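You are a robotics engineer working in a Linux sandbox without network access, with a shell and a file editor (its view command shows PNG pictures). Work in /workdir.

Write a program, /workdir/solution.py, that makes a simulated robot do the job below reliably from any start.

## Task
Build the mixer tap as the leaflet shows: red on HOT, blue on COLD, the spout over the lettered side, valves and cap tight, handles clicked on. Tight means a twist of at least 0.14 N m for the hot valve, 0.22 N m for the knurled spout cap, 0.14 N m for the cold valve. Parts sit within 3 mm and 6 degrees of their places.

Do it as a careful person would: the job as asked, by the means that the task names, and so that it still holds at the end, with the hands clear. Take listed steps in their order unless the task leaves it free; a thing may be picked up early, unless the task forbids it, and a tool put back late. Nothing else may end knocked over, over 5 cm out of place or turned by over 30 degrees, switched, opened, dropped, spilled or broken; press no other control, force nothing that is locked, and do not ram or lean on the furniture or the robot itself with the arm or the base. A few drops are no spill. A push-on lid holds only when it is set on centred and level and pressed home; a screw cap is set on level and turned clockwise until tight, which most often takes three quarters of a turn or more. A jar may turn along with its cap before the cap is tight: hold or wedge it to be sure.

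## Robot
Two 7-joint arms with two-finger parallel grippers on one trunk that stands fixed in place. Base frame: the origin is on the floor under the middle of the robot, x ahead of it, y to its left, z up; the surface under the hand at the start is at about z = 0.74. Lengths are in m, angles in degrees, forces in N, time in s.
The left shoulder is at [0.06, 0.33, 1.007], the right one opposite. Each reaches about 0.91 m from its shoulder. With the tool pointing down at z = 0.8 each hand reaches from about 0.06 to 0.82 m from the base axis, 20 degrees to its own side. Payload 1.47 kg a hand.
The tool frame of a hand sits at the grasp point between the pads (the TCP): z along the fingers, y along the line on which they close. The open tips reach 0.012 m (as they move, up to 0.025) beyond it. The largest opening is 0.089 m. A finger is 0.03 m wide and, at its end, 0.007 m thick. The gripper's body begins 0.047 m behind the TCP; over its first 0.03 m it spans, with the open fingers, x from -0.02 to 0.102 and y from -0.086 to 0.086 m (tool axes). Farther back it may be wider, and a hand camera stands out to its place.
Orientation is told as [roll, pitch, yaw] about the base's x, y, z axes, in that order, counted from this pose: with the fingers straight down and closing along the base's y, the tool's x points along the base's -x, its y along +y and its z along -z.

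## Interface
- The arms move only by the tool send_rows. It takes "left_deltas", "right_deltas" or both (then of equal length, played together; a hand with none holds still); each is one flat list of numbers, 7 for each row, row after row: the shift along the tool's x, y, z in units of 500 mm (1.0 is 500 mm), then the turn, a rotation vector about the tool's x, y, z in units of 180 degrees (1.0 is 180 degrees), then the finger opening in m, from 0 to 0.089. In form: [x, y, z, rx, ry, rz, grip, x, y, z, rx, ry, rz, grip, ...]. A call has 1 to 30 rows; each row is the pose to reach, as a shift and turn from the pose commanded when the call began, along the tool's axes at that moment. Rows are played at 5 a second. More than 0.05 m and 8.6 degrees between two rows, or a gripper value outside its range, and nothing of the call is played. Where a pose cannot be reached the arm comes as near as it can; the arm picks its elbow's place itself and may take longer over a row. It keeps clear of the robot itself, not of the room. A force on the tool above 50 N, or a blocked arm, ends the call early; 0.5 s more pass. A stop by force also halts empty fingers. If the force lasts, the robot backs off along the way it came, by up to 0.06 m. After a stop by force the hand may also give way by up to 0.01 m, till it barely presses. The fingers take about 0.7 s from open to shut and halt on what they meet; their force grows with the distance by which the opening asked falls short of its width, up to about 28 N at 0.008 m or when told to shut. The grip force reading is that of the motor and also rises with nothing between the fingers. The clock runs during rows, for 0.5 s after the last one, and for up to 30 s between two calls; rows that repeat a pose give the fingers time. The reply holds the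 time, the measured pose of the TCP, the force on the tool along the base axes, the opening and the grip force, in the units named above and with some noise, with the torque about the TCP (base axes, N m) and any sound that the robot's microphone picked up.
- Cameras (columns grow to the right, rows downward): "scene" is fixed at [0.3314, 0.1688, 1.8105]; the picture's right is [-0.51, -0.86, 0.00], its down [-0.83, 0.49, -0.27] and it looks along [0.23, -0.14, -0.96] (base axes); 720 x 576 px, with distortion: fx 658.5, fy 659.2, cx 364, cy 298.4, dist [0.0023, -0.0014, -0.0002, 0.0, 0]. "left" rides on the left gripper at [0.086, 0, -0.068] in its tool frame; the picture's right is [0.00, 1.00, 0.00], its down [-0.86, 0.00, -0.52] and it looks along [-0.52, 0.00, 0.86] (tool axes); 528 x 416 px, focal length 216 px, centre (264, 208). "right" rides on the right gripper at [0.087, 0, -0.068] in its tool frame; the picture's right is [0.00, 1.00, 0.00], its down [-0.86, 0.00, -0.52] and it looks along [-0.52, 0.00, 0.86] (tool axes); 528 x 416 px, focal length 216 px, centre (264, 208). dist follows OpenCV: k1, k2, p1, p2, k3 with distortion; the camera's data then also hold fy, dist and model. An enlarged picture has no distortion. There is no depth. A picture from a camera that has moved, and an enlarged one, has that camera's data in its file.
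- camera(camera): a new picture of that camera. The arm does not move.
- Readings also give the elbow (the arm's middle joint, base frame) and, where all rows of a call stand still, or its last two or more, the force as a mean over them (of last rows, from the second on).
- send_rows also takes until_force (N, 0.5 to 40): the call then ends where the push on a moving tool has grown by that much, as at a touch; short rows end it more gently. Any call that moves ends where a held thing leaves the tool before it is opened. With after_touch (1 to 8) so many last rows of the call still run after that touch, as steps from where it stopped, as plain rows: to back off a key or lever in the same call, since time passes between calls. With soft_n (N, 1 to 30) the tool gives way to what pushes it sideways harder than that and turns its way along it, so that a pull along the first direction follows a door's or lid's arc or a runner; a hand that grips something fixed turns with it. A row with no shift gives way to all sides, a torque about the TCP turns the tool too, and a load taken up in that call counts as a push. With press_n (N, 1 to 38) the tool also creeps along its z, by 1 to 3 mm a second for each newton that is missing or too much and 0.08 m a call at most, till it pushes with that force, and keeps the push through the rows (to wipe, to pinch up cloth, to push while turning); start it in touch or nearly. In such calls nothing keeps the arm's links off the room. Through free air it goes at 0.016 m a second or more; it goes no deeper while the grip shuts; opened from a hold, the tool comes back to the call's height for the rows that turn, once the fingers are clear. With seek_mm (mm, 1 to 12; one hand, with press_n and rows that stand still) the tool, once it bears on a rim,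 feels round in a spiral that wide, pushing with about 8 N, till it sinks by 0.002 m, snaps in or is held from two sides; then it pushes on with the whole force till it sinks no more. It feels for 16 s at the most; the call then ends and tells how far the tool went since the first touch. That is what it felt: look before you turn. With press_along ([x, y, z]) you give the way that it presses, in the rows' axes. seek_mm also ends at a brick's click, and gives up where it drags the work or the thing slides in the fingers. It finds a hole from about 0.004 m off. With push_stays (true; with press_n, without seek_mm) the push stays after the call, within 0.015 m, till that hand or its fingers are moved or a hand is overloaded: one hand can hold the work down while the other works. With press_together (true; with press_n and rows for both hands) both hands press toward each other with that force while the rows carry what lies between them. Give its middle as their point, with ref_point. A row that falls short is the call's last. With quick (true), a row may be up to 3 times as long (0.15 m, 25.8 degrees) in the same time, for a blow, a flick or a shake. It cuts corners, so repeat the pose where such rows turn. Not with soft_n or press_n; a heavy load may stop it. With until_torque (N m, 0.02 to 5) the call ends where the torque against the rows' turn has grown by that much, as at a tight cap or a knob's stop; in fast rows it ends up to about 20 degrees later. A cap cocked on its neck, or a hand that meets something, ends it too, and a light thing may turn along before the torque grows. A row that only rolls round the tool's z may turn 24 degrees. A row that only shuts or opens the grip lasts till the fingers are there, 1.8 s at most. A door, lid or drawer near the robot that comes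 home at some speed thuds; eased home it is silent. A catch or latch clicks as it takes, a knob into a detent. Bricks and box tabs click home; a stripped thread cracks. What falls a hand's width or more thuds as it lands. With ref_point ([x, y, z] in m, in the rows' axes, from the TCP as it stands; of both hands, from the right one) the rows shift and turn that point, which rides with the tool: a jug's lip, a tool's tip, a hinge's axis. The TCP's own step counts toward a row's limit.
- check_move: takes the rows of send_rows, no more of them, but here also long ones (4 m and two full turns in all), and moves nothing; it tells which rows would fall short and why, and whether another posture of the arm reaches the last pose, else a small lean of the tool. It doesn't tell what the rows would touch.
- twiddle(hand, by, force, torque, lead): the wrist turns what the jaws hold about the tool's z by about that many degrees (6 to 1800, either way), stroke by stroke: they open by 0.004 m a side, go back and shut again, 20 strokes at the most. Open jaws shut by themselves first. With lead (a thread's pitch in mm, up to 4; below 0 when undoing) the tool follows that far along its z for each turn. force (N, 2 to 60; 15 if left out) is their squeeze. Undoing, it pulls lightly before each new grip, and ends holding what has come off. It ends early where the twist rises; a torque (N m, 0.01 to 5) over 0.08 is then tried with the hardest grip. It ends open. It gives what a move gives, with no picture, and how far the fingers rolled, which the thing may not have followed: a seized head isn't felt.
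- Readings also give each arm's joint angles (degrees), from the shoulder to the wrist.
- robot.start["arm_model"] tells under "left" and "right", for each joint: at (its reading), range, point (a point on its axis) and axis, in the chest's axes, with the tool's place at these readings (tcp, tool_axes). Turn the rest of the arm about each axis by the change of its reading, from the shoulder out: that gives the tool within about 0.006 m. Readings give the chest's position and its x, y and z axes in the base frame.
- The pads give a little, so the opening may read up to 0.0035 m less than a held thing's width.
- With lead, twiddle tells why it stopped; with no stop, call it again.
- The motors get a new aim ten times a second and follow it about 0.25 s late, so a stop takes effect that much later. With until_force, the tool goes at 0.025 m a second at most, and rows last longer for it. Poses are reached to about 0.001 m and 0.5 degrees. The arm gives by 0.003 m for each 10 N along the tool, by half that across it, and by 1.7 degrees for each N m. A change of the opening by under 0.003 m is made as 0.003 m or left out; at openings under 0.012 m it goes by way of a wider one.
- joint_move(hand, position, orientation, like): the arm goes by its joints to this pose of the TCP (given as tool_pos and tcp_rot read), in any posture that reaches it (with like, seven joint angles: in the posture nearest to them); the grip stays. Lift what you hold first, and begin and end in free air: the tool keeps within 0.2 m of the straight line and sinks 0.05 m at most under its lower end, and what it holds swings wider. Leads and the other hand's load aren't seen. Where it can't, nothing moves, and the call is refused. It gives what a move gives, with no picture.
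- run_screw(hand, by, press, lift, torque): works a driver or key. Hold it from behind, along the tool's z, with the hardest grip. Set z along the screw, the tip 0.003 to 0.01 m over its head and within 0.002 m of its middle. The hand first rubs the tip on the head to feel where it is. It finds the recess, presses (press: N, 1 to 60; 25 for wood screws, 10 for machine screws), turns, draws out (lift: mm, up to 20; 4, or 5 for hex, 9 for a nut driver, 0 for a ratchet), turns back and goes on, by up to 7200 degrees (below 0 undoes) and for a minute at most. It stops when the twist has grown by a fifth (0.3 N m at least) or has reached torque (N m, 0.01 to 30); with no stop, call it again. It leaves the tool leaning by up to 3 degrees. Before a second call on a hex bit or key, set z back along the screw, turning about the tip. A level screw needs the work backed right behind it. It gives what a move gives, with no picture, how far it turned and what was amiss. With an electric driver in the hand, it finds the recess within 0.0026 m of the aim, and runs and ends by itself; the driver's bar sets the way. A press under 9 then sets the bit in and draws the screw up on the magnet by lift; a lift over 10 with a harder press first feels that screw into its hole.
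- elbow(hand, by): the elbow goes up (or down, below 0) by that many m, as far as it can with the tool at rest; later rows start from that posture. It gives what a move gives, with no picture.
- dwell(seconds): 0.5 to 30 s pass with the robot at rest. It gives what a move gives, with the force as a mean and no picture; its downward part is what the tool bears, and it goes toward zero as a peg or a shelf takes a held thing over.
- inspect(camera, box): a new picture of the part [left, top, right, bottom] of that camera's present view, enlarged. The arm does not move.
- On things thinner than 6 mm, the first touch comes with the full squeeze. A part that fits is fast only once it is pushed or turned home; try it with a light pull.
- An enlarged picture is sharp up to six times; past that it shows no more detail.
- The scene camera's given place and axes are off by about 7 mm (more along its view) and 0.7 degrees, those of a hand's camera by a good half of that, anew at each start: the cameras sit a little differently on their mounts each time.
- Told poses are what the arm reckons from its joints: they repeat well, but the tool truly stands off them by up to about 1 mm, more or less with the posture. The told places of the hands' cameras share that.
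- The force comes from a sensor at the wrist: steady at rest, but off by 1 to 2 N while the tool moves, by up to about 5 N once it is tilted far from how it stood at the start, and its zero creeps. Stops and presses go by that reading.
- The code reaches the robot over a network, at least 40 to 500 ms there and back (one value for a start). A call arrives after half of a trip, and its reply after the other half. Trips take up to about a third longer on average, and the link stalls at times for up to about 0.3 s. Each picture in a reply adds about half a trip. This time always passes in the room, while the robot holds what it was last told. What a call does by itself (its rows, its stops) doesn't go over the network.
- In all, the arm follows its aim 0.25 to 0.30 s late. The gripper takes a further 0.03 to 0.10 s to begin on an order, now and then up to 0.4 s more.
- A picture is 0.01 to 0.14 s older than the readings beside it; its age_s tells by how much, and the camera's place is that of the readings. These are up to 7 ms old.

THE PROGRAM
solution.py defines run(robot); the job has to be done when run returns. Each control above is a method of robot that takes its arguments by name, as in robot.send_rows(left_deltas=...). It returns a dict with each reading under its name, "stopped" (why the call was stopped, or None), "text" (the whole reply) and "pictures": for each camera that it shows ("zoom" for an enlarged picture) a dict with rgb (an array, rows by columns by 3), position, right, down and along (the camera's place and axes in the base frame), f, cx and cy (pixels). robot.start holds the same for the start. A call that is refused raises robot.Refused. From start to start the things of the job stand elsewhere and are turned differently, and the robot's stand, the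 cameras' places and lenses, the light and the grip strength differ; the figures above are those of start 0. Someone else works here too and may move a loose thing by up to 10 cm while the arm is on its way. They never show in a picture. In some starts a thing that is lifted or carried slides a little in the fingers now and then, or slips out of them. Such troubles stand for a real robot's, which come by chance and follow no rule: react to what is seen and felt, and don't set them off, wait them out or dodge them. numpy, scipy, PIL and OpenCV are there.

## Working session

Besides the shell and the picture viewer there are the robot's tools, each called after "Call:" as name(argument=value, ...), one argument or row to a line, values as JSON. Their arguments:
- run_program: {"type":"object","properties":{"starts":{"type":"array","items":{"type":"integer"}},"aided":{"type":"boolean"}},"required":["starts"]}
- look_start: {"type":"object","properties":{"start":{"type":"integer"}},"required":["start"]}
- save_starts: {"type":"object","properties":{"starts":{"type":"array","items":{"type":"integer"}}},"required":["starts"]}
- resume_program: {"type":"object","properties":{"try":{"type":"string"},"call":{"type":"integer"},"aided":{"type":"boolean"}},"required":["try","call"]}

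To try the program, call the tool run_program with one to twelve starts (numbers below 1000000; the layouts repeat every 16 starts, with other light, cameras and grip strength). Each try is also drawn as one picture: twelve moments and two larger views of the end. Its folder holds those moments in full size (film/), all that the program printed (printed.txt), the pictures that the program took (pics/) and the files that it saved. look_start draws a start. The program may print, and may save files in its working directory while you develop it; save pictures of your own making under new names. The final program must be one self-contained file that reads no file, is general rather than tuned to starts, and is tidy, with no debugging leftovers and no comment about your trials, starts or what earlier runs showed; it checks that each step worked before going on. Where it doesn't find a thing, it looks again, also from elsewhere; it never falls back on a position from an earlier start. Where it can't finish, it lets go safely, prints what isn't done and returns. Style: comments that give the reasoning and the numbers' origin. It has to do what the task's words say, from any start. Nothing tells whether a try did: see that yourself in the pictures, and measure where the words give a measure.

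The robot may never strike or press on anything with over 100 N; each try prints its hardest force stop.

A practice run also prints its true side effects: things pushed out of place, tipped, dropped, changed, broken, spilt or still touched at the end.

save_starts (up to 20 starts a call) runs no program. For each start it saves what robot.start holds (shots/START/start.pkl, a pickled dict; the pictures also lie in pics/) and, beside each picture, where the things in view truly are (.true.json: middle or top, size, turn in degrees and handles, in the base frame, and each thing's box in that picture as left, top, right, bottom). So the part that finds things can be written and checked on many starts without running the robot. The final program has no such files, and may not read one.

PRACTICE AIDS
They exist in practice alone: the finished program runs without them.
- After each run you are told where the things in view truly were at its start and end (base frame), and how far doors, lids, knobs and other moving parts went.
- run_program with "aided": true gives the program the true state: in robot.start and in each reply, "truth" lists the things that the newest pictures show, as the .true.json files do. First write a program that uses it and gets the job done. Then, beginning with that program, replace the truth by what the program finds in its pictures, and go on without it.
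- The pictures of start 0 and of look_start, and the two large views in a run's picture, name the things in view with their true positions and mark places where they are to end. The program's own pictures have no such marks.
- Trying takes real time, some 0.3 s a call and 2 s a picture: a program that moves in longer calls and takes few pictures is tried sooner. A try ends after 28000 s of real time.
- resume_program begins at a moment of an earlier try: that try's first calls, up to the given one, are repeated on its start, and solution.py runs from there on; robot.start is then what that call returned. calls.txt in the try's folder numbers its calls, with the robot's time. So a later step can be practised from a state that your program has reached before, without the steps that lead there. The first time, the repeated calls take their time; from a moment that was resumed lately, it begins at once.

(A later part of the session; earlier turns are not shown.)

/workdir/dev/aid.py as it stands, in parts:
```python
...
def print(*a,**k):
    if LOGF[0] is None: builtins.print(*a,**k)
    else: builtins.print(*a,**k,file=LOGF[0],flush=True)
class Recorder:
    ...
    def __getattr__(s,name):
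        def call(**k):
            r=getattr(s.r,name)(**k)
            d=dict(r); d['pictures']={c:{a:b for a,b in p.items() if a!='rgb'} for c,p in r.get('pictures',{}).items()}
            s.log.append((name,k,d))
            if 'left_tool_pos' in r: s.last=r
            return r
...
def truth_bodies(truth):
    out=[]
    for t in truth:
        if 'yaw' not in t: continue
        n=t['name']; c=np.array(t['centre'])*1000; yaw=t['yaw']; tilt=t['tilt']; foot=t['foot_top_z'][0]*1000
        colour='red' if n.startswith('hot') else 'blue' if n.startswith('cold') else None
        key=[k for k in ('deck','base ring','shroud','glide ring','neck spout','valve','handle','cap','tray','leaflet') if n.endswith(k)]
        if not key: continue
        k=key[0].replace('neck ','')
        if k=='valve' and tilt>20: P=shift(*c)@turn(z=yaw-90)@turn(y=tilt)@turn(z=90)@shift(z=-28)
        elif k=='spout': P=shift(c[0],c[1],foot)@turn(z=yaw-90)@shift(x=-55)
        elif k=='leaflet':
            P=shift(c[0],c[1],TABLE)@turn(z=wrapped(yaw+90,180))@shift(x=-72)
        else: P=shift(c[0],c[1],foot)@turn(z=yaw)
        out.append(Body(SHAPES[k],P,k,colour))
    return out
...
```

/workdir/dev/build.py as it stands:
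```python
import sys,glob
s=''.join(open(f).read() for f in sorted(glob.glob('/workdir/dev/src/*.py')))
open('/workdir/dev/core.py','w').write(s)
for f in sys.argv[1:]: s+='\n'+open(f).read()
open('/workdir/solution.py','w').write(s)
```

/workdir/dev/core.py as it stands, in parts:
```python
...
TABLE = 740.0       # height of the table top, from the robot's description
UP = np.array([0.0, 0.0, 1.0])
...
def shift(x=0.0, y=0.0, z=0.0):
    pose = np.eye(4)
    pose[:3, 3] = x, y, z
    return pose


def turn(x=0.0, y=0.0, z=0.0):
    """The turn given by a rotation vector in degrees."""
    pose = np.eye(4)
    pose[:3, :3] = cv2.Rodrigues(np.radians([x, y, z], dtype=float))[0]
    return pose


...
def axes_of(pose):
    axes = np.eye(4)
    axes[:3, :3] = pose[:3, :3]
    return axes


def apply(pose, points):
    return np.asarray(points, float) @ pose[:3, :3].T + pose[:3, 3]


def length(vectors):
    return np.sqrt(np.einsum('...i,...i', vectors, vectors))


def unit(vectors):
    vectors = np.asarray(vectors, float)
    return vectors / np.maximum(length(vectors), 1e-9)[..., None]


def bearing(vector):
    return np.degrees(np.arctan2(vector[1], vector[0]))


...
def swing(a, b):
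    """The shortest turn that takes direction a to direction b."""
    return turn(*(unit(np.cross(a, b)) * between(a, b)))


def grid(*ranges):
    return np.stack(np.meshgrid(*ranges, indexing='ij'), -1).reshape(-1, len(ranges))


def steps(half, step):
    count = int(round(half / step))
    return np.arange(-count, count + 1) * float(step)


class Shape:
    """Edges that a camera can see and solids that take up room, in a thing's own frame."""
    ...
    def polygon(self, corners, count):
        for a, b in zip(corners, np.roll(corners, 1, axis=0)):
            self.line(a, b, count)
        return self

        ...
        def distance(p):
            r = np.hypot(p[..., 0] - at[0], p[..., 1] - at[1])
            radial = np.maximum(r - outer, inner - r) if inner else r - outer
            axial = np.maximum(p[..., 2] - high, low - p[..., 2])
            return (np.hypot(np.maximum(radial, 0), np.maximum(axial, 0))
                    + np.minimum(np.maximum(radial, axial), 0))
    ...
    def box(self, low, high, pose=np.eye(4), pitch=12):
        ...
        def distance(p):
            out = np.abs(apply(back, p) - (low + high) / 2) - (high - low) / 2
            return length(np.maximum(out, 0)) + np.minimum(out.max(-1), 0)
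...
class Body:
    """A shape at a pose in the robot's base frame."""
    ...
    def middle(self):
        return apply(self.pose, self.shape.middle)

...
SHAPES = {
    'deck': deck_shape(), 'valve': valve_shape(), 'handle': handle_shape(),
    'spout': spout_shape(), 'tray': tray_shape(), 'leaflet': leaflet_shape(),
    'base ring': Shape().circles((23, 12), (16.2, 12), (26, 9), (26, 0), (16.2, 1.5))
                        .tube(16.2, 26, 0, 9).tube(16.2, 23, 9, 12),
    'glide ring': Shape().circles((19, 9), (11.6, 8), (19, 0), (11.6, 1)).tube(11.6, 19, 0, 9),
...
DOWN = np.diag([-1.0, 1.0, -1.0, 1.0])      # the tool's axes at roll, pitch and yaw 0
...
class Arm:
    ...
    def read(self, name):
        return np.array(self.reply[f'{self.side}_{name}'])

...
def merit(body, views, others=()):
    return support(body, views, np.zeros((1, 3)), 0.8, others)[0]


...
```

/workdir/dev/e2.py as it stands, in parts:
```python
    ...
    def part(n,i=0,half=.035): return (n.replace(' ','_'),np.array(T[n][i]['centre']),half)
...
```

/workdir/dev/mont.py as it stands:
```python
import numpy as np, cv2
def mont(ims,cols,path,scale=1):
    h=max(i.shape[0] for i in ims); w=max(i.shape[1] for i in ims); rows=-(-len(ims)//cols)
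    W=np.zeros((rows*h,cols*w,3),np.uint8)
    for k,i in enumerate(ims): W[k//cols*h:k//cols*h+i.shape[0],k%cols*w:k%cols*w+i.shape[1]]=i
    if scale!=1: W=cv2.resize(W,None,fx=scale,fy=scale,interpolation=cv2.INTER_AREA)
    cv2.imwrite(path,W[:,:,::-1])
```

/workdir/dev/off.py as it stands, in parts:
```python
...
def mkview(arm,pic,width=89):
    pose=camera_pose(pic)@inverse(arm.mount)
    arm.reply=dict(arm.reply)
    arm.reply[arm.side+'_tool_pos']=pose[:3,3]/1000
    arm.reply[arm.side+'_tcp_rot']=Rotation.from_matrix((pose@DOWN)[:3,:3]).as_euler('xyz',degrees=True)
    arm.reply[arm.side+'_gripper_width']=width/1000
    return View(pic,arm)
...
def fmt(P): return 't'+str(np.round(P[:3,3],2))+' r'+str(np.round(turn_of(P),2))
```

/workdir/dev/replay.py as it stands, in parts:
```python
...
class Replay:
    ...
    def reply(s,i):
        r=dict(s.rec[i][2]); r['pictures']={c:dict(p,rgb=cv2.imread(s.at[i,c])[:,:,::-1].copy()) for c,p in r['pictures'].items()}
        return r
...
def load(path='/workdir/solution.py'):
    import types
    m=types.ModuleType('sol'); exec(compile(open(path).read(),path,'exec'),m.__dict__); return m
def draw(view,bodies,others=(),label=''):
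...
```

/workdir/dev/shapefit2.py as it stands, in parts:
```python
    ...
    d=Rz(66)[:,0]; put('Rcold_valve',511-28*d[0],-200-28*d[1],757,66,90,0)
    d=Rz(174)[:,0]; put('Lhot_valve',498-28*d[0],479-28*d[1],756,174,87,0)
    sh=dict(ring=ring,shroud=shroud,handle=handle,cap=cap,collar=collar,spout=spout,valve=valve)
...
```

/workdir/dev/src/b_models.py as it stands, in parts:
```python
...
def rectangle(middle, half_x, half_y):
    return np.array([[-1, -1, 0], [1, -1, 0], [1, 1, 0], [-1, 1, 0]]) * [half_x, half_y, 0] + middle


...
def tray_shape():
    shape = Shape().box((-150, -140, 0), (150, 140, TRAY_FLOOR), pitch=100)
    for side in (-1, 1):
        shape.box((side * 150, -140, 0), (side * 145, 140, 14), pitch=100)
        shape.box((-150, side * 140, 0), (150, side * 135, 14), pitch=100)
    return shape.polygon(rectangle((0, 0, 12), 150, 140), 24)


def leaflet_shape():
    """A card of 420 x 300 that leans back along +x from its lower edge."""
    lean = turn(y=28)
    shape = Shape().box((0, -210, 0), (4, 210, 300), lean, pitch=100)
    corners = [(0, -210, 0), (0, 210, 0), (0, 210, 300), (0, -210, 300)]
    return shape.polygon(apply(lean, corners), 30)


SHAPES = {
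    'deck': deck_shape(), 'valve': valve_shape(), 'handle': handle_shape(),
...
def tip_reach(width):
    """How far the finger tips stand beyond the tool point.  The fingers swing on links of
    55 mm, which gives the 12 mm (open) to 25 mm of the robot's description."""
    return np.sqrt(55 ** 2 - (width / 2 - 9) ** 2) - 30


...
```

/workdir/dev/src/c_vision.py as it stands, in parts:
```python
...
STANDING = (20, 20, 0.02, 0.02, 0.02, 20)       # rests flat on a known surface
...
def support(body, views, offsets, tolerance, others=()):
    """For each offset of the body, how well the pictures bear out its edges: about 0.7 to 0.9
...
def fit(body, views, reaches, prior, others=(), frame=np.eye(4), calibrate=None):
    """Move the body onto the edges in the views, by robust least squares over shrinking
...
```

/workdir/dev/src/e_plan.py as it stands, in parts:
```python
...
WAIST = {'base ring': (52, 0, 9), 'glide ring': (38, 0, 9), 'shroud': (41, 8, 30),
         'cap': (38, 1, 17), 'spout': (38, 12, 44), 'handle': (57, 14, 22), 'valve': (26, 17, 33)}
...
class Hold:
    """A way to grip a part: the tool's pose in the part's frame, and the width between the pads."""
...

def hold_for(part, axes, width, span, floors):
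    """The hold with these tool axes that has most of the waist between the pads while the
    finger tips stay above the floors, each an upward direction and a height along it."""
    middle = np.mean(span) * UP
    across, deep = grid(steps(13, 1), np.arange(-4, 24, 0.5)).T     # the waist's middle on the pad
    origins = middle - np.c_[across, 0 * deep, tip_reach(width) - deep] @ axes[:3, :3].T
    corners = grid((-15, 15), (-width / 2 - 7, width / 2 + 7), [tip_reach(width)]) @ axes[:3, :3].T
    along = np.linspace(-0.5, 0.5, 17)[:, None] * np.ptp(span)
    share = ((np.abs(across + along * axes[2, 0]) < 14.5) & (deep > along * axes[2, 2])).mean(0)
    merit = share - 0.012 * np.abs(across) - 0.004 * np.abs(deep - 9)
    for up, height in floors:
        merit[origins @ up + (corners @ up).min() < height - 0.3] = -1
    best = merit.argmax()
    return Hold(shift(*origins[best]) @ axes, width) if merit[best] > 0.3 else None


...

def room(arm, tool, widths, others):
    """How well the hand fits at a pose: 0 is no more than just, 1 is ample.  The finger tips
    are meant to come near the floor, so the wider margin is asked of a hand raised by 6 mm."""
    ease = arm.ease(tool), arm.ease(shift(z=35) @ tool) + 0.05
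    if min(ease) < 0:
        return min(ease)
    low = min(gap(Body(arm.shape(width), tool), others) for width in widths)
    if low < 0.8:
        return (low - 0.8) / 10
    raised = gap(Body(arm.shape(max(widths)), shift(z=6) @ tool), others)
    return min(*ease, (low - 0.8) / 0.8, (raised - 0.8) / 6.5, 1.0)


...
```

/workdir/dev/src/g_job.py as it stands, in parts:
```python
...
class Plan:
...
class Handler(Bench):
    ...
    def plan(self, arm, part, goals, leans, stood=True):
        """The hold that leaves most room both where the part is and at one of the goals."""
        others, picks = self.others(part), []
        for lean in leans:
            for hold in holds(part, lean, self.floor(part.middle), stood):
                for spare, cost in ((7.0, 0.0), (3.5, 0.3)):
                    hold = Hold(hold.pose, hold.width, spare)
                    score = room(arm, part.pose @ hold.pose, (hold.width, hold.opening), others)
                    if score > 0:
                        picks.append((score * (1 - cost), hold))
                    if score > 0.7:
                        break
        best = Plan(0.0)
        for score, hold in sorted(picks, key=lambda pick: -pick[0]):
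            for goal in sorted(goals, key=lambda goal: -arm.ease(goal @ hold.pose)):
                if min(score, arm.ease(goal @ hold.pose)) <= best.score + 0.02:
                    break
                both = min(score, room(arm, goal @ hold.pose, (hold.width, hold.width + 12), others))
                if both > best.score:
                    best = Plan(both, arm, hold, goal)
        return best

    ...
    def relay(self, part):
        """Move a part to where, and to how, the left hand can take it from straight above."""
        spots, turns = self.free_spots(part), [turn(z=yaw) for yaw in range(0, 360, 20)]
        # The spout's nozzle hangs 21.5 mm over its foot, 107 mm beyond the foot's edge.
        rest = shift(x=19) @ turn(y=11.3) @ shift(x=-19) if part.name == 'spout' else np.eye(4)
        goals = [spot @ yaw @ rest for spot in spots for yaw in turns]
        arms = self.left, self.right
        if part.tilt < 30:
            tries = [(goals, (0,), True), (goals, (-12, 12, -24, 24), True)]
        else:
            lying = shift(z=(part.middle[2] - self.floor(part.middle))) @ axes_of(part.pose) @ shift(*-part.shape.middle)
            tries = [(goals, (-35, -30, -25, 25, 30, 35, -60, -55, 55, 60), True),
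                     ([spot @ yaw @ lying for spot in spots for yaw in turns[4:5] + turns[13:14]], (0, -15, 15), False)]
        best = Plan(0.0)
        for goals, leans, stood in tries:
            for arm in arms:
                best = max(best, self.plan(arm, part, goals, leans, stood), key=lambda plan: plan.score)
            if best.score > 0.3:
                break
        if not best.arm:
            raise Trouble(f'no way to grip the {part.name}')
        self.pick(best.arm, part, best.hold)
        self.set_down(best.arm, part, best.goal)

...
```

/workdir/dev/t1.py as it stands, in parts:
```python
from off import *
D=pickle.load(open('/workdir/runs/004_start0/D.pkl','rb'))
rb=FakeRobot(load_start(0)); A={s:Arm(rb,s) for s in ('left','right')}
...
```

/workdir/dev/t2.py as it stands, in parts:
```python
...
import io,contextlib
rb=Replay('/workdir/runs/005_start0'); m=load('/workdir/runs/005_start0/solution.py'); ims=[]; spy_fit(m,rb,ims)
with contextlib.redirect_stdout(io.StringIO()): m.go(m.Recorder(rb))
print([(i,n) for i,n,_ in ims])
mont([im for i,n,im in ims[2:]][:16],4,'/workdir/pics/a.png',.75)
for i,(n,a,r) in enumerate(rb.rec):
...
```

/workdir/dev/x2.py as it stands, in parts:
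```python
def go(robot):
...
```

Call:
run_program(
  starts=[0],
  aided=true,
)

```text
start 0: the program ran to its end; ended at 180 s after 93 calls; force stops 0; side effects: none; picture: runs/008_start0/film.png
truly, at the start (base frame, m): marble tap deck middle [0.596, 0.082, 0.794], turned -5.0 degrees; chrome base ring middle [0.534, 0.325, 0.75], turned -96.0 degrees; chrome shroud middle [0.551, 0.494, 0.762], turned -96.0 degrees; chrome base ring middle [0.534, -0.129, 0.75], turned -82.0 degrees; chrome shroud middle [0.557, -0.298, 0.762], turned -82.0 degrees; white glide ring middle [0.638, 0.405, 0.748], turned -96.0 degrees; swan neck spout middle [0.673, -0.257, 0.779], turned 8.0 degrees; hot valve middle [0.498, 0.479, 0.757], turned -96.0 degrees; hot cross handle middle [0.629, 0.316, 0.758], turned -96.0 degrees; cold valve middle [0.511, -0.2, 0.757], turned 156.0 degrees; cold cross handle middle [0.629, -0.117, 0.758], turned -82.0 degrees; knurled spout cap middle [0.646, 0.49, 0.755], turned -96.0 degrees; second tap tray middle [0.621, -0.209, 0.753], turned -82.0 degrees
truly, at the end (base frame, m): marble tap deck middle [0.596, 0.082, 0.794], turned -5.0 degrees; chrome base ring middle [0.51, 0.103, 0.779], turned 25.0 degrees; chrome shroud middle [0.551, 0.494, 0.762], turned -96.0 degrees; chrome base ring middle [0.685, 0.088, 0.779], turned -5.0 degrees; chrome shroud middle [0.557, -0.298, 0.762], turned -82.0 degrees; white glide ring middle [0.638, 0.405, 0.748], turned -96.0 degrees; swan neck spout middle [0.673, -0.257, 0.779], turned 8.0 degrees; hot valve middle [0.498, 0.479, 0.757], turned -96.0 degrees; hot cross handle middle [0.629, 0.316, 0.758], turned -96.0 degrees; cold valve middle [0.511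, -0.2, 0.757], turned 156.0 degrees; cold cross handle middle [0.629, -0.117, 0.758], turned -82.0 degrees; knurled spout cap middle [0.646, 0.49, 0.755], turned -96.0 degrees; mixer tap leaflet middle [0.931, 0.109, 0.873], turned -89.0 degrees; second tap tray middle [0.621, -0.209, 0.753], turned -82.0 degrees; first tap tray middle [0.618, 0.407, 0.747], turned -96.0 degrees
else .3); check(p,g); job.mount(p)
        ~~~~~~~^^^^^^^^^^^^^^^^^^^^^^^^^
  File "solution.py", line 1163, in install
    job.relay(part)
    ~~~~~~~~~^^^^^^
  File "solution.py", line 1023, in relay
    raise Trouble(f'no way to grip the {part.name}')
<run_path>.Trouble: no way to grip the valve
```

```bash
cd /workdir; d=$(ls -d runs/* | tail -1); grep -v '^#\|^   fit' $d/log.txt | cut -c1-200 | tail -n +4
```

```text
plan left base ring None 0 0.49 (7.0, [0.0, 0.0], [510.0, 104.0])
base ring touch at t[0.63, -0.14, -0.2] r[-0.1, 0.0, -0.4]
base ring pressed to t[0.59, -0.24, -0.3] r[-0.1, 0.0, -0.4]
==> base ring t[1.02, -0.63, 0.13] r[-0.1, -0.1, -0.3] z 33.17606486237082
plan left base ring None 0 1.0 (7.0, [0.0, 0.0], [684.0, 88.0])
base ring touch at t[0.61, -0.12, -0.6] r[0.2, -0.3, -0.1]
base ring pressed to t[0.81, -0.04, -0.7] r[0.1, -0.3, -0.1]
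==> base ring t[0.47, 0.22, -0.09] r[0.0, -0.1, -0.4] z 32.85769878317922
plan left valve red -35 0.0 
plan right valve red -35 0.0 
plan left valve red 0 0.0 
plan right valve red 0 0.0 
Traceback (most recent call last):
  File "solution.py", line 1089, in run
    try: go(robot)
         ~~^^^^^^^
  File "solution.py", line 1192, in go
    p,g=install('valve',k,k,47.5,10.5,R); screw(p,g,TABLE+46,.3 if k=='red' else .3); check(p,g); job.mount(p)
        ~~~~~~~^^^^^^^^^^^^^^^^^^^^^^^^^
  File "solution.py", line 1163, in install
    job.relay(part)
    ~~~~~~~~~^^^^^^
  File "solution.py", line 1023, in relay
    raise Trouble(f'no way to grip the {part.name}')
<run_path>.Trouble: no way to grip the valve
```

```bash
cd /workdir && cat > dev/t4.py <<'EOF'
from off import *
from replay import Replay
import types
aid=types.ModuleType('aid'); aid.__dict__.update(globals()); exec(open('aid.py').read(),aid.__dict__)
rb=Replay('/workdir/runs/008_start0'); A={s:Arm(rb,s) for s in ('left','right')}
A['left'].correction=shift(3.81,1.48,8.7)@turn(-.3,-.2,-.4); A['right'].correction=shift(1.49,2.97,-.42)@turn(.1,.4,.1)
trays=[Body(SHAPES['tray'],shift(621,-209,740)@turn(z=-82)),Body(SHAPES['tray'],shift(618,407,740)@turn(z=-96))]
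leaf=Body(SHAPES['leaflet'],shift(859,108,740)@turn(z=1))
ims=[]
for (i,c) in rb.at:
    if c in('left','right'):
        v=mkview(A[c],rb.reply(i)['pictures'][c]); ims.append(draw(v,trays+[leaf]))
r5=Replay('/workdir/runs/005_start0')
for i in (46,70): v=mkview(A['left'],r5.reply(i)['pictures']['zoom']); ims.append(draw(v,trays))
D=pickle.load(open('/workdir/runs/004_start0/D.pkl','rb'))
for tag,n,h,pose,pic in D:
    if n=='hot_valve': ims.append(draw(mkview(A[h],pic),trays))
mont(ims,4,'/workdir/pics/a.png',.75)
EOF
cd dev && python3 t4.py
```

```text
(no output)
```

View /workdir/pics/a.png

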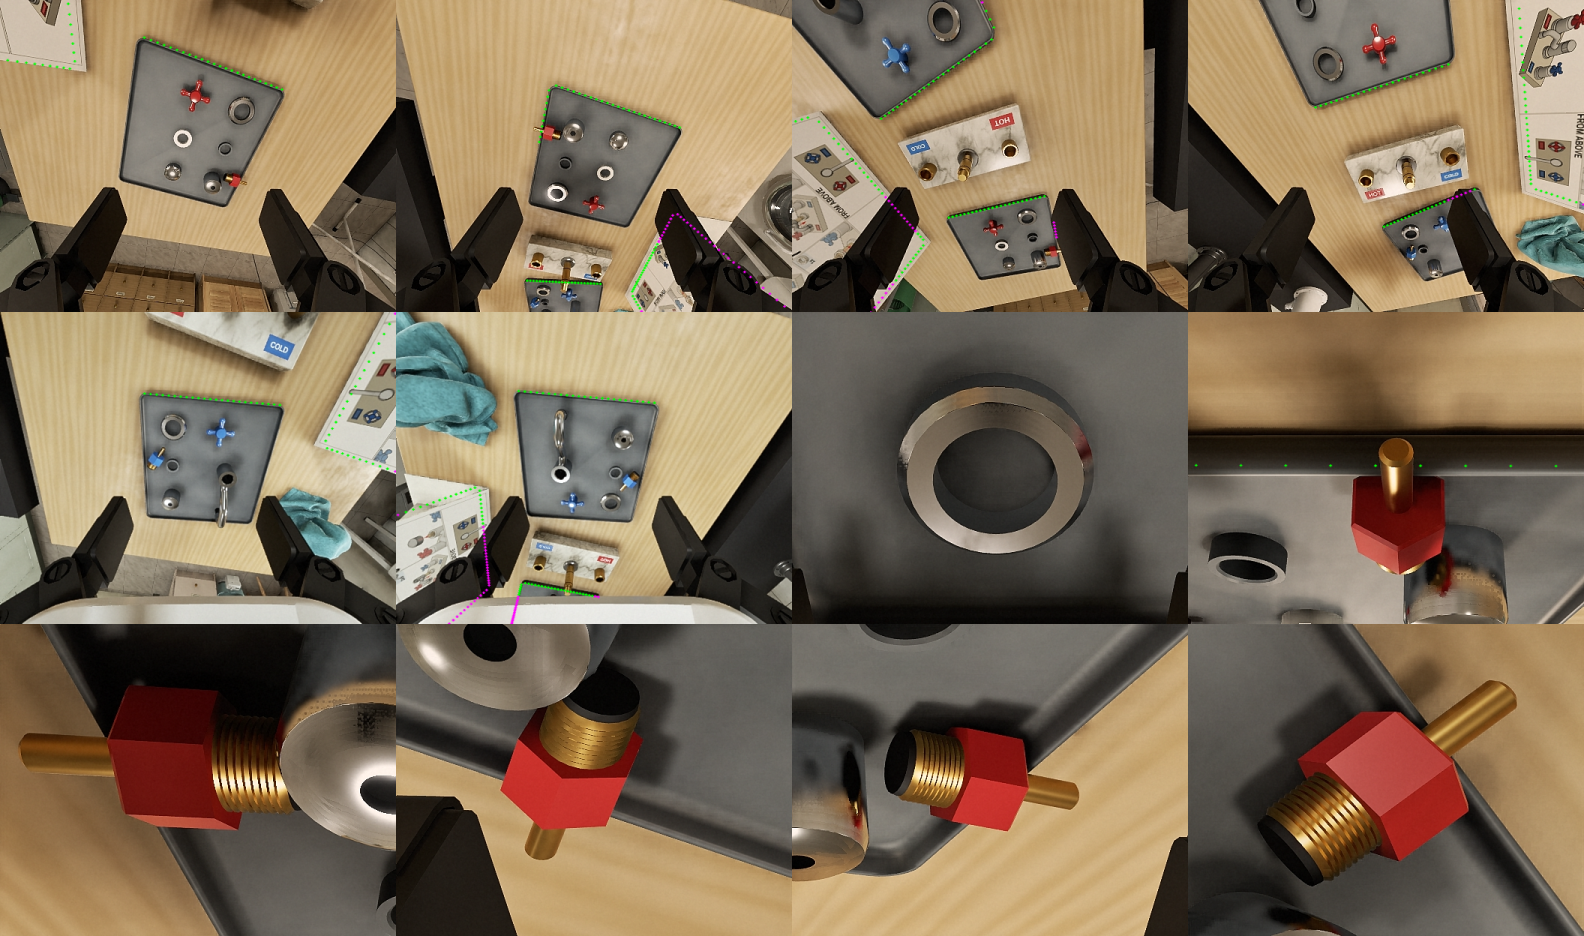

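```bash
cd /workdir && python3 - <<'EOF'
p='dev/src/e_plan.py'
s=open(p).read()
a=s.index('def hold_for'); b=s.index('def room')
s=s[:a]+'''def space_at(points, others, cap=30.0):
    """The distance of each point from the table and from the bodies."""
    return np.min([points[..., 2] - TABLE, *(body.distance(points, cap) for body in others)], axis=0)


def hold_for(part, axes, width, span, spare, lowest, others):
    """The hold with these tool axes that has most of the span between the pads.  The finger
    tips keep 2 mm off all that is near, and stay above the height `lowest` on the part."""
    across, deep = grid(steps(12, 2), np.arange(-3.5, 24)).T        # the span's middle on the pad
    origins = np.mean(span) * UP - np.c_[across, 0 * deep, tip_reach(width) - deep] @ axes[:3, :3].T
    sides = np.array([0, spare, spare + 7]) + width / 2
    tips = grid(steps(15, 7.5), np.r_[sides, -sides], [tip_reach(width)]) @ axes[:3, :3].T
    along = np.linspace(-0.5, 0.5, 17)[:, None] * np.ptp(span)
    # Seen along the closing line, the span is a stroke that crosses the pad.
    inside = (np.abs(across + along * axes[2, 0]) < 14.5) & (deep - along * axes[2, 2] > 1)
    worth = inside.mean(0) - 0.012 * np.abs(across) - 0.004 * np.abs(deep - 9)
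    usable = (worth > 0.3) & (origins[:, 2] + tips[:, 2].min() > lowest)
    origins, worth = origins[usable], worth[usable]
    points = apply(part.pose, origins[:, None] + tips)
    worth += 0.06 * np.minimum(space_at(points + 4 * UP, others, 6.0).min(1), 5.0)
    worth[space_at(points, others, 6.0).min(1) < 1.7] = 0
    if worth.any():
        return Hold(shift(*origins[worth.argmax()]) @ axes, width, spare)
    return None


def holds(part, lean, spare, stood, others):
    """Holds with the pads beside the part's axis and the tool leant about the line on which
    they close.  `stood` says that the part is to be set down on its foot."""
    width, *span = WAIST[part.name]
    lowest = 1.7 if stood else -np.inf
    others = [body for body in others if body.distance(part.middle[None], 90.0) < 90]
    if part.tilt < 30:
        spins = {'valve': np.arange(0, 360, 60), 'handle': np.arange(0, 360, 90),
                 'spout': (0, 180)}.get(part.name, np.arange(0, 360, 15))
        frames = [turn(z=spin) for spin in spins]
        if part.name == 'valve':
            lowest = 16.0       # its thread sinks 13 mm into the seat
    else:
        up = part.pose[2, :3]
        side = unit(np.cross(UP, up))
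        frames = [np.eye(4), np.eye(4)]
        for frame, y in zip(frames, (side, -side)):
            frame[:3, :3] = np.c_[np.cross(y, up), y, up]
        if part.name == 'valve':
            width = 30
    found = (hold_for(part, frame @ turn(y=lean) @ DOWN, width, span, spare, lowest, others)
             for frame in frames)
    return [hold for hold in found if hold]


'''+s[b:]
open(p,'w').write(s)
p='dev/src/g_job.py'
s=open(p).read()
a=s.index('        for lean in leans:'); b=s.index('        best = Plan(0.0)')
s=s[:a]+'''        if length(part.middle - arm.shoulder) > 850:
            return Plan(0.0)
        for lean, (spare, worth) in itertools.product(leans, ((7.0, 1.0), (3.5, 0.6))):
            for hold in holds(part, lean, spare, stood, others):
                score = room(arm, part.pose @ hold.pose, (hold.width, hold.opening), others)
                picks.append((score * worth, hold))
'''+s[b:]
open(p,'w').write(s)
p='dev/src/b_models.py'
s=open(p).read()
s=s.replace("rectangle((0, 0, 12), 150, 140), 24)","rectangle((0, 0, 14), 149, 139), 24)")
open(p,'w').write(s)
EOF
python3 dev/build.py
cat > dev/t4.py <<'EOF'
from off import *
from replay import Replay
rb=Replay('/workdir/runs/008_start0'); A={s:Arm(rb,s) for s in ('left','right')}
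A['left'].correction=shift(3.81,1.48,8.7)@turn(-.3,-.2,-.4); A['right'].correction=shift(1.49,2.97,-.42)@turn(.1,.4,.1)
V=[mkview(A[c],rb.reply(i)['pictures'][c]) for (i,c) in rb.at if c in('left','right')]
V+=[mkview(A[c],rb.start['pictures'][c]) for c in A]
from scipy.optimize import least_squares
def leaf(w,h):
    s=Shape().box((0,-w/2,0),(3,w/2,h),turn(y=28),pitch=100)
    return s.polygon(apply(turn(y=28),[(0,-w/2,0),(0,w/2,0),(0,w/2,h),(0,-w/2,h)]),30)
for w,h in ((420,300),(420,297),(426,300),(430,300),(424,304)):
    b=Body(leaf(w,h),shift(844,108,740)@turn(z=1))
    b=fit(b,V,(20,15,10,8,5,4,3,3),(30,30,5,.1,10,5)); print(w,h,fmt(b.pose),merit(b,V),support(b,V,np.zeros((1,3)),2))
    if w==420 and h==300: B=b
T=[fit(Body(SHAPES['tray'],P),V,(8,5,3,3),STANDING) for P in (shift(621,-209,740)@turn(z=-82),shift(618,407,740)@turn(z=-96))]
for t in T: print(fmt(t.pose),support(t,V,np.zeros((1,3)),2))
mont([draw(v,[B]+T) for v in V[2:]],3,'/workdir/pics/a.png',.9)
EOF
cd dev && python3 t4.py; for s in 0 1 2 3 4 5; do python3 - <<EOF
import json
for c in ('scene','left','right'):
    for t in json.load(open('/workdir/shots/$s/pics/000_%s.true.json'%c))['things']:
        if 'leaflet' in t['name']: print($s,{k:v for k,v in t.items() if k not in('box','name')})
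EOF
done | uniq
```

```text
420 300 t[834.68 107.2  746.15] r[0.01 1.99 0.53] 0.8407678553779558 [0.80032277]
420 297 t[834.69 107.17 746.14] r[0.01 1.98 0.53] 0.8432177456330862 [0.80344226]
426 300 t[835.24 106.74 745.46] r[0.01 3.74 0.57] 0.7706087331264352 [0.76050646]
430 300 t[835.7  103.25 744.89] r[0.05 3.12 0.7 ] 0.6991818130968831 [0.67859944]
424 304 t[835.27 106.59 745.42] r[0.01 2.9  0.58] 0.8014634957174668 [0.77897781]
t[ 620.1  -208.49  740.  ] r[ -0.     0.   -82.42] [0.88420521]
t[618.12 408.75 740.  ] r[ -0.     0.   -95.82] [0.89785769]
```

View /workdir/pics/a.png

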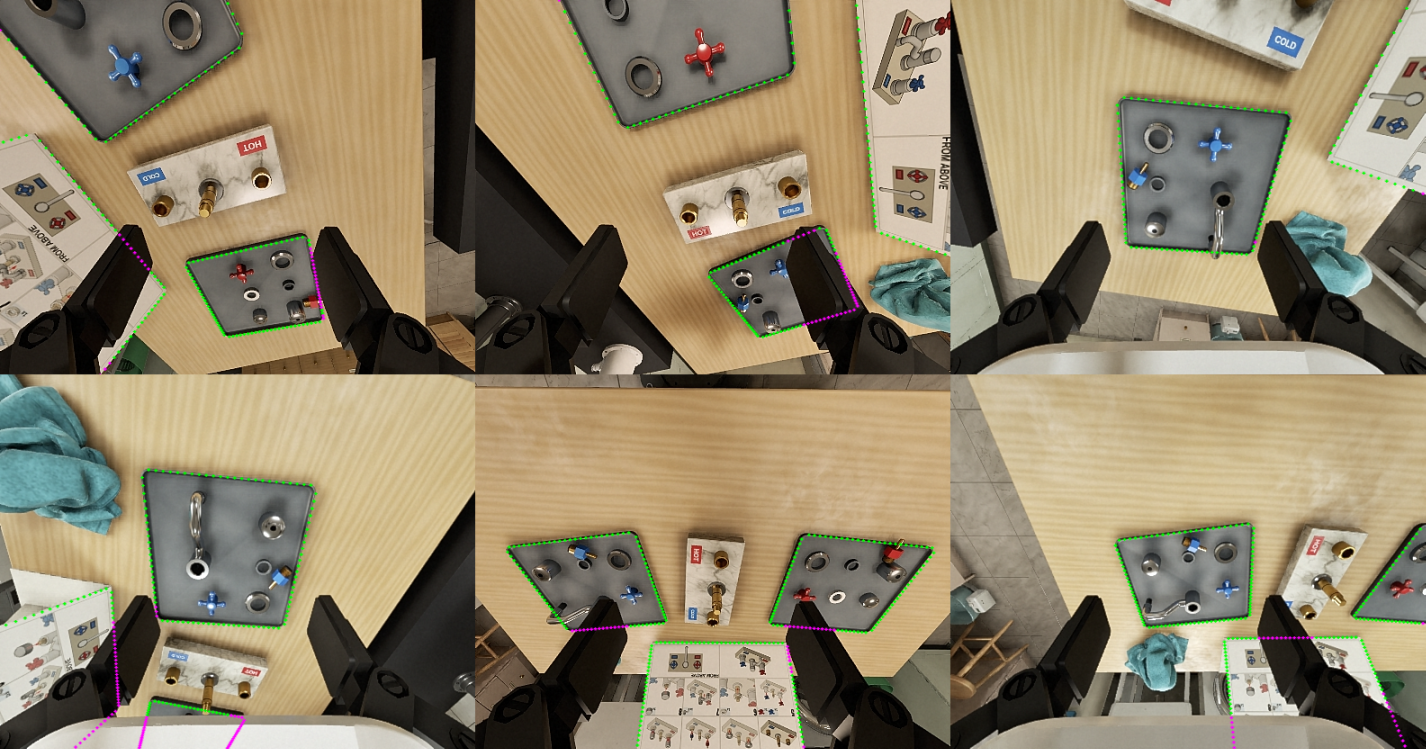

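```bash
cd /workdir && python3 - <<'EOF'
p='dev/src/b_models.py'
s=open(p).read()
a=s.index('def leaflet_shape'); b=s.index('SHAPES =')
s=s[:a]+'''def leaflet_shape():
    """An A3 card on a stand that leans back along +x from its lower edge."""
    lean = shift(z=6) @ turn(y=30)
    shape = Shape().box((0, -210, -6), (4, 210, 297), lean, pitch=100)
    corners = [(0, -210, 0), (0, 210, 0), (0, 210, 297), (0, -210, 297)]
    return shape.polygon(apply(lean, corners), 30)


'''+s[b:]
open(p,'w').write(s)
p='dev/aid.py'
s=open(p).read()
s=s.replace("shift(x=-72)","shift(x=-96)")
open(p,'w').write(s)
EOF
python3 dev/build.py dev/aid.py dev/aid2.py dev/x2.py; cat > dev/t3.py <<'EOF'
from replay import *
import io,contextlib,cProfile,pstats
rb=Replay(sys.argv[1]); m=load()
try: m.go(m.Recorder(rb))
except BaseException as e: print(repr(e))
EOF
cd dev; time python3 t3.py /workdir/runs/008_start0 | grep -v '^#\|^   fit' | cut -c1-150 | tail
```

```text
==> base ring t[1.02, -0.63, 0.13] r[-0.1, -0.1, -0.3] z 33.17606486237082
plan left base ring None 0 1.0 (7.0, [0.0, 0.0], [684.0, 88.0])
base ring touch at t[0.61, -0.12, -0.6] r[0.2, -0.3, -0.1]
base ring pressed to t[0.81, -0.04, -0.7] r[0.1, -0.3, -0.1]
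==> base ring t[0.47, 0.22, -0.09] r[0.0, -0.1, -0.4] z 32.85769878317922
plan left valve red -35 0.11 (7.0, [-4.0, -35.0], [410.0, -100.0])
plan right valve red -35 0.0 
plan left valve red 0 0.76 (7.0, [2.0, 15.0], [362.0, -127.0])
plan right valve red 0 0.0 
End()
real	0m5.139s
user	0m5.248s
sys	0m0.088s
```

```bash
cd /workdir && python3 - <<'EOF'
p='dev/src/g_job.py'
s=open(p).read()
a=s.index('            lying = shift('); b=s.index('        best = Plan(0.0)\n        for goals')
s=s[:a]+'''            # Lying across the left arm's line of reach, it can be stood up from either side.
            level = swing(part.pose[:3, 2], part.pose[:3, 2] * (1, 1, 0)) @ axes_of(part.pose)
            lying = turn(z=-bearing(level[:3, 2])) @ level @ shift(*-part.shape.middle)
            lying = shift(z=WAIST[part.name][0] / 2) @ lying
            across = [spot @ turn(z=bearing(spot[:3, 3] - self.left.shoulder) + yaw) @ lying
                      for spot in spots for yaw in (90, -90)]
            tries = [(goals, (-35, -30, -25, 25, 30, 35, -60, -55, 55, 60), True),
                     (across, (0, -15, 15), False)]
'''+s[b:]
open(p,'w').write(s)
EOF
python3 dev/build.py dev/aid.py dev/aid2.py dev/x2.py; cd dev; python3 t3.py /workdir/runs/008_start0 | grep -v '^#\|^   fit' | cut -c1-150 | tail -3
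```

```text
plan left valve red 0 0.76 (7.0, [2.0, 15.0], [388.0, -118.0])
plan right valve red 0 0.0 
End()
```

Call:
run_program(
  starts=[0],
  aided=true,
)

```text
start 0: the program ran to its end; ended at 808 s after 409 calls; force stops 0; side effects: tap shroud cold is still touched; picture: runs/009_start0/film.png
truly, at the start (base frame, m): marble tap deck middle [0.596, 0.082, 0.794], turned -5.0 degrees; chrome base ring middle [0.534, 0.325, 0.75], turned -96.0 degrees; chrome shroud middle [0.551, 0.494, 0.762], turned -96.0 degrees; chrome base ring middle [0.534, -0.129, 0.75], turned -82.0 degrees; chrome shroud middle [0.557, -0.298, 0.762], turned -82.0 degrees; white glide ring middle [0.638, 0.405, 0.748], turned -96.0 degrees; swan neck spout middle [0.673, -0.257, 0.779], turned 8.0 degrees; hot valve middle [0.498, 0.479, 0.757], turned -96.0 degrees; hot cross handle middle [0.629, 0.316, 0.758], turned -96.0 degrees; cold valve middle [0.511, -0.2, 0.757], turned 156.0 degrees; cold cross handle middle [0.629, -0.117, 0.758], turned -82.0 degrees; knurled spout cap middle [0.646, 0.49, 0.755], turned -96.0 degrees; second tap tray middle [0.621, -0.209, 0.753], turned -82.0 degrees
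truly, at the end (base frame, m): marble tap deck middle [0.596, 0.082, 0.794], turned -5.0 degrees; chrome base ring middle [0.51, 0.103, 0.779], turned 25.0 degrees; chrome shroud middle [0.51, 0.103, 0.803], turned 100.0 degrees; chrome base ring middle [0.685, 0.088, 0.779], turned -5.0 degrees; chrome shroud middle [0.399, 0.124, 0.811], turned -13.0 degrees; white glide ring middle [0.638, 0.405, 0.748], turned -96.0 degrees; swan neck spout middle [0.673, -0.257, 0.779], turned 8.0 degrees; hot valve middle [0.509, 0.104, 0.81], turned 40.0 degrees; hot cross handle middle [0.629, 0.316, 0.758], turned -96.0 degrees; cold valve middle [0.684, 0.088, 0.81], turned 40.0 degrees; cold cross handle middle [0.629, -0.117, 0.758], turned -82.0 degrees; knurled spout cap middle [0.646, 0.49, 0.755], turned -96.0 degrees; first tap tray middle [0.618, 0.407, 0.747], turned -96.0 degrees; second tap tray middle [0.621, -0.209, 0.753], turned -82.0 degrees
travel
    arm.move(*route(arm, goal, self.others(held), held), exact=exact)
    ~~~~~~~~^^^^^^^^^^^^^^^^^^^^^^^^^^^^^^^^^^^^^^^^^^^^^^^^^^^^^^^^^
  File "solution.py", line 684, in move
    raise Trouble(f'the {self.side} arm {stopped or "fell short"}')
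<run_path>.Trouble: the right arm fell short
```

```bash
cd /workdir; d=$(ls -d runs/* | tail -1); grep -v '^#\|^   fit' $d/log.txt | cut -c1-200 | tail -n +12
```

```text
plan left valve red -35 0.11 (7.0, [-4.0, -35.0], [410.0, -100.0])
plan right valve red -35 0.0 
plan left valve red 0 0.76 (7.0, [2.0, 15.0], [388.0, -118.0])
plan right valve red 0 0.0 
plan left valve red -35 0.46 (7.0, [-22.0, 27.0], [410.0, -100.0])
plan right valve red -35 0.66 (7.0, [-22.0, 27.0], [370.0, 200.0])
plan left valve red 0 0.19 (7.0, [0.0, 0.0], [509.0, 105.0])
plan left valve red 0 0.19 (7.0, [0.0, 0.0], [410.0, -100.0])
plan right valve red 0 1.0 (7.0, [0.0, 0.0], [370.0, 200.0])
plan left valve red 0 0.19 (7.0, [0.0, 0.0], [509.0, 105.0])
plan left valve red 0 0.19 (7.0, [0.0, 0.0], [410.0, -100.0])
plan right valve red 0 1.0 (7.0, [0.0, 0.0], [370.0, 200.0])
valve touch at t[-0.21, 0.04, -0.71] r[0.1, 0.0, -0.1]
valve pressed to t[-0.21, 0.04, -0.71] r[0.1, 0.0, -0.1]
total 120.20000000000002
total 240.2000872665069
total 360.300872668259
total 480.20104720246906
total 600.3012217356157
total 720.5012217356158
total 840.600785400423
total 960.500785400423
total 1059.000785400423
more 58.0 0.097 26.0 []
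more 55.0 0.137 26.0 []
more 52.1 0.173 26.0 []
more 48.8 0.167 26.0 []
more 46.1 0.213 26.0 []
more 43.1 0.22 26.0 []
more 40.2 0.223 26.0 []
more 37.7 0.697 26.5 []
==> valve t[0.14, 0.32, -5.04] r[0.0, 0.2, -0.4] z 42.47544891216921
plan left valve blue -35 0.35 (3.5, [-23.0, 10.0], [410.0, -100.0])
plan right valve blue -35 0.35 (3.5, [-23.0, 10.0], [370.0, 200.0])
plan left valve blue 0 0.96 (7.0, [0.0, 0.0], [684.0, 88.0])
valve touch at t[0.05, 0.22, -1.22] r[0.2, -0.0, 0.2]
valve pressed to t[0.05, 0.23, -1.22] r[0.3, 0.1, 0.1]
total 119.60034906735679
total 239.69965093264324
total 359.79965093264326
total 479.8996509326432
total 599.8000000005317
total 719.9000872670385
total 840.0000000001329
total 960.199912733626
total 1060.7002618009828
more 56.8 0.137 26.0 []
more 53.5 0.147 26.0 []
more 50.7 0.187 26.0 []
more 47.5 0.197 26.0 []
more 44.8 0.21 26.0 []
more 41.8 0.203 26.0 []
more 39.3 0.5 26.0 []
==> valve t[-0.05, 0.08, -5.18] r[-0.1, 0.2, 0.0] z 42.30001519689279
plan left shroud None 0 0.73 (7.0, [0.0, 0.0], [509.0, 105.0])
shroud touch at t[-0.43, -0.95, 0.46] r[-0.1, 0.1, 0.1]
shroud pressed to t[-0.43, -0.95, 0.46] r[-0.1, 0.1, 0.1]
==> shroud t[0.76, -1.05, -0.45] r[-0.2, -0.8, 0.4] z 44.56334946791708
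plan left shroud None 0 0.0 
plan left shroud None 0 0.0 
plan right shroud None 0 0.64 (7.0, [0.0, 0.0], [370.0, 200.0])
Traceback (most recent call last):
  File "solution.py", line 1102, in run
    try: go(robot)
         ~~^^^^^^^
  File "solution.py", line 1207, in go
    p,g=install('shroud',None,k,45,56,R); check(p,g); job.mount(p)
        ~~~~~~~^^^^^^^^^^^^^^^^^^^^^^^^^
  File "solution.py", line 1176, in install
    job.relay(part)
    ~~~~~~~~~^^^^^^
  File "solution.py", line 1038, in relay
    self.set_down(best.arm, part, best.goal)
    ~~~~~~~~~~~~~^^^^^^^^^^^^^^^^^^^^^^^^^^^
  File "solution.py", line 999, in set_down
    self.travel(arm, shift(z=15) @ self.tool_for(arm, part, goal), part)
    ~~~~~~~~~~~^^^^^^^^^^^^^^^^^^^^^^^^^^^^^^^^^^^^^^^^^^^^^^^^^^^^^^^^^
  File "solution.py", line 896, in travel
    arm.move(*route(arm, goal, self.others(held), held), exact=exact)
    ~~~~~~~~^^^^^^^^^^^^^^^^^^^^^^^^^^^^^^^^^^^^^^^^^^^^^^^^^^^^^^^^^
  File "solution.py", line 684, in move
    raise Trouble(f'the {self.side} arm {stopped or "fell short"}')
<run_path>.Trouble: the right arm fell short
```

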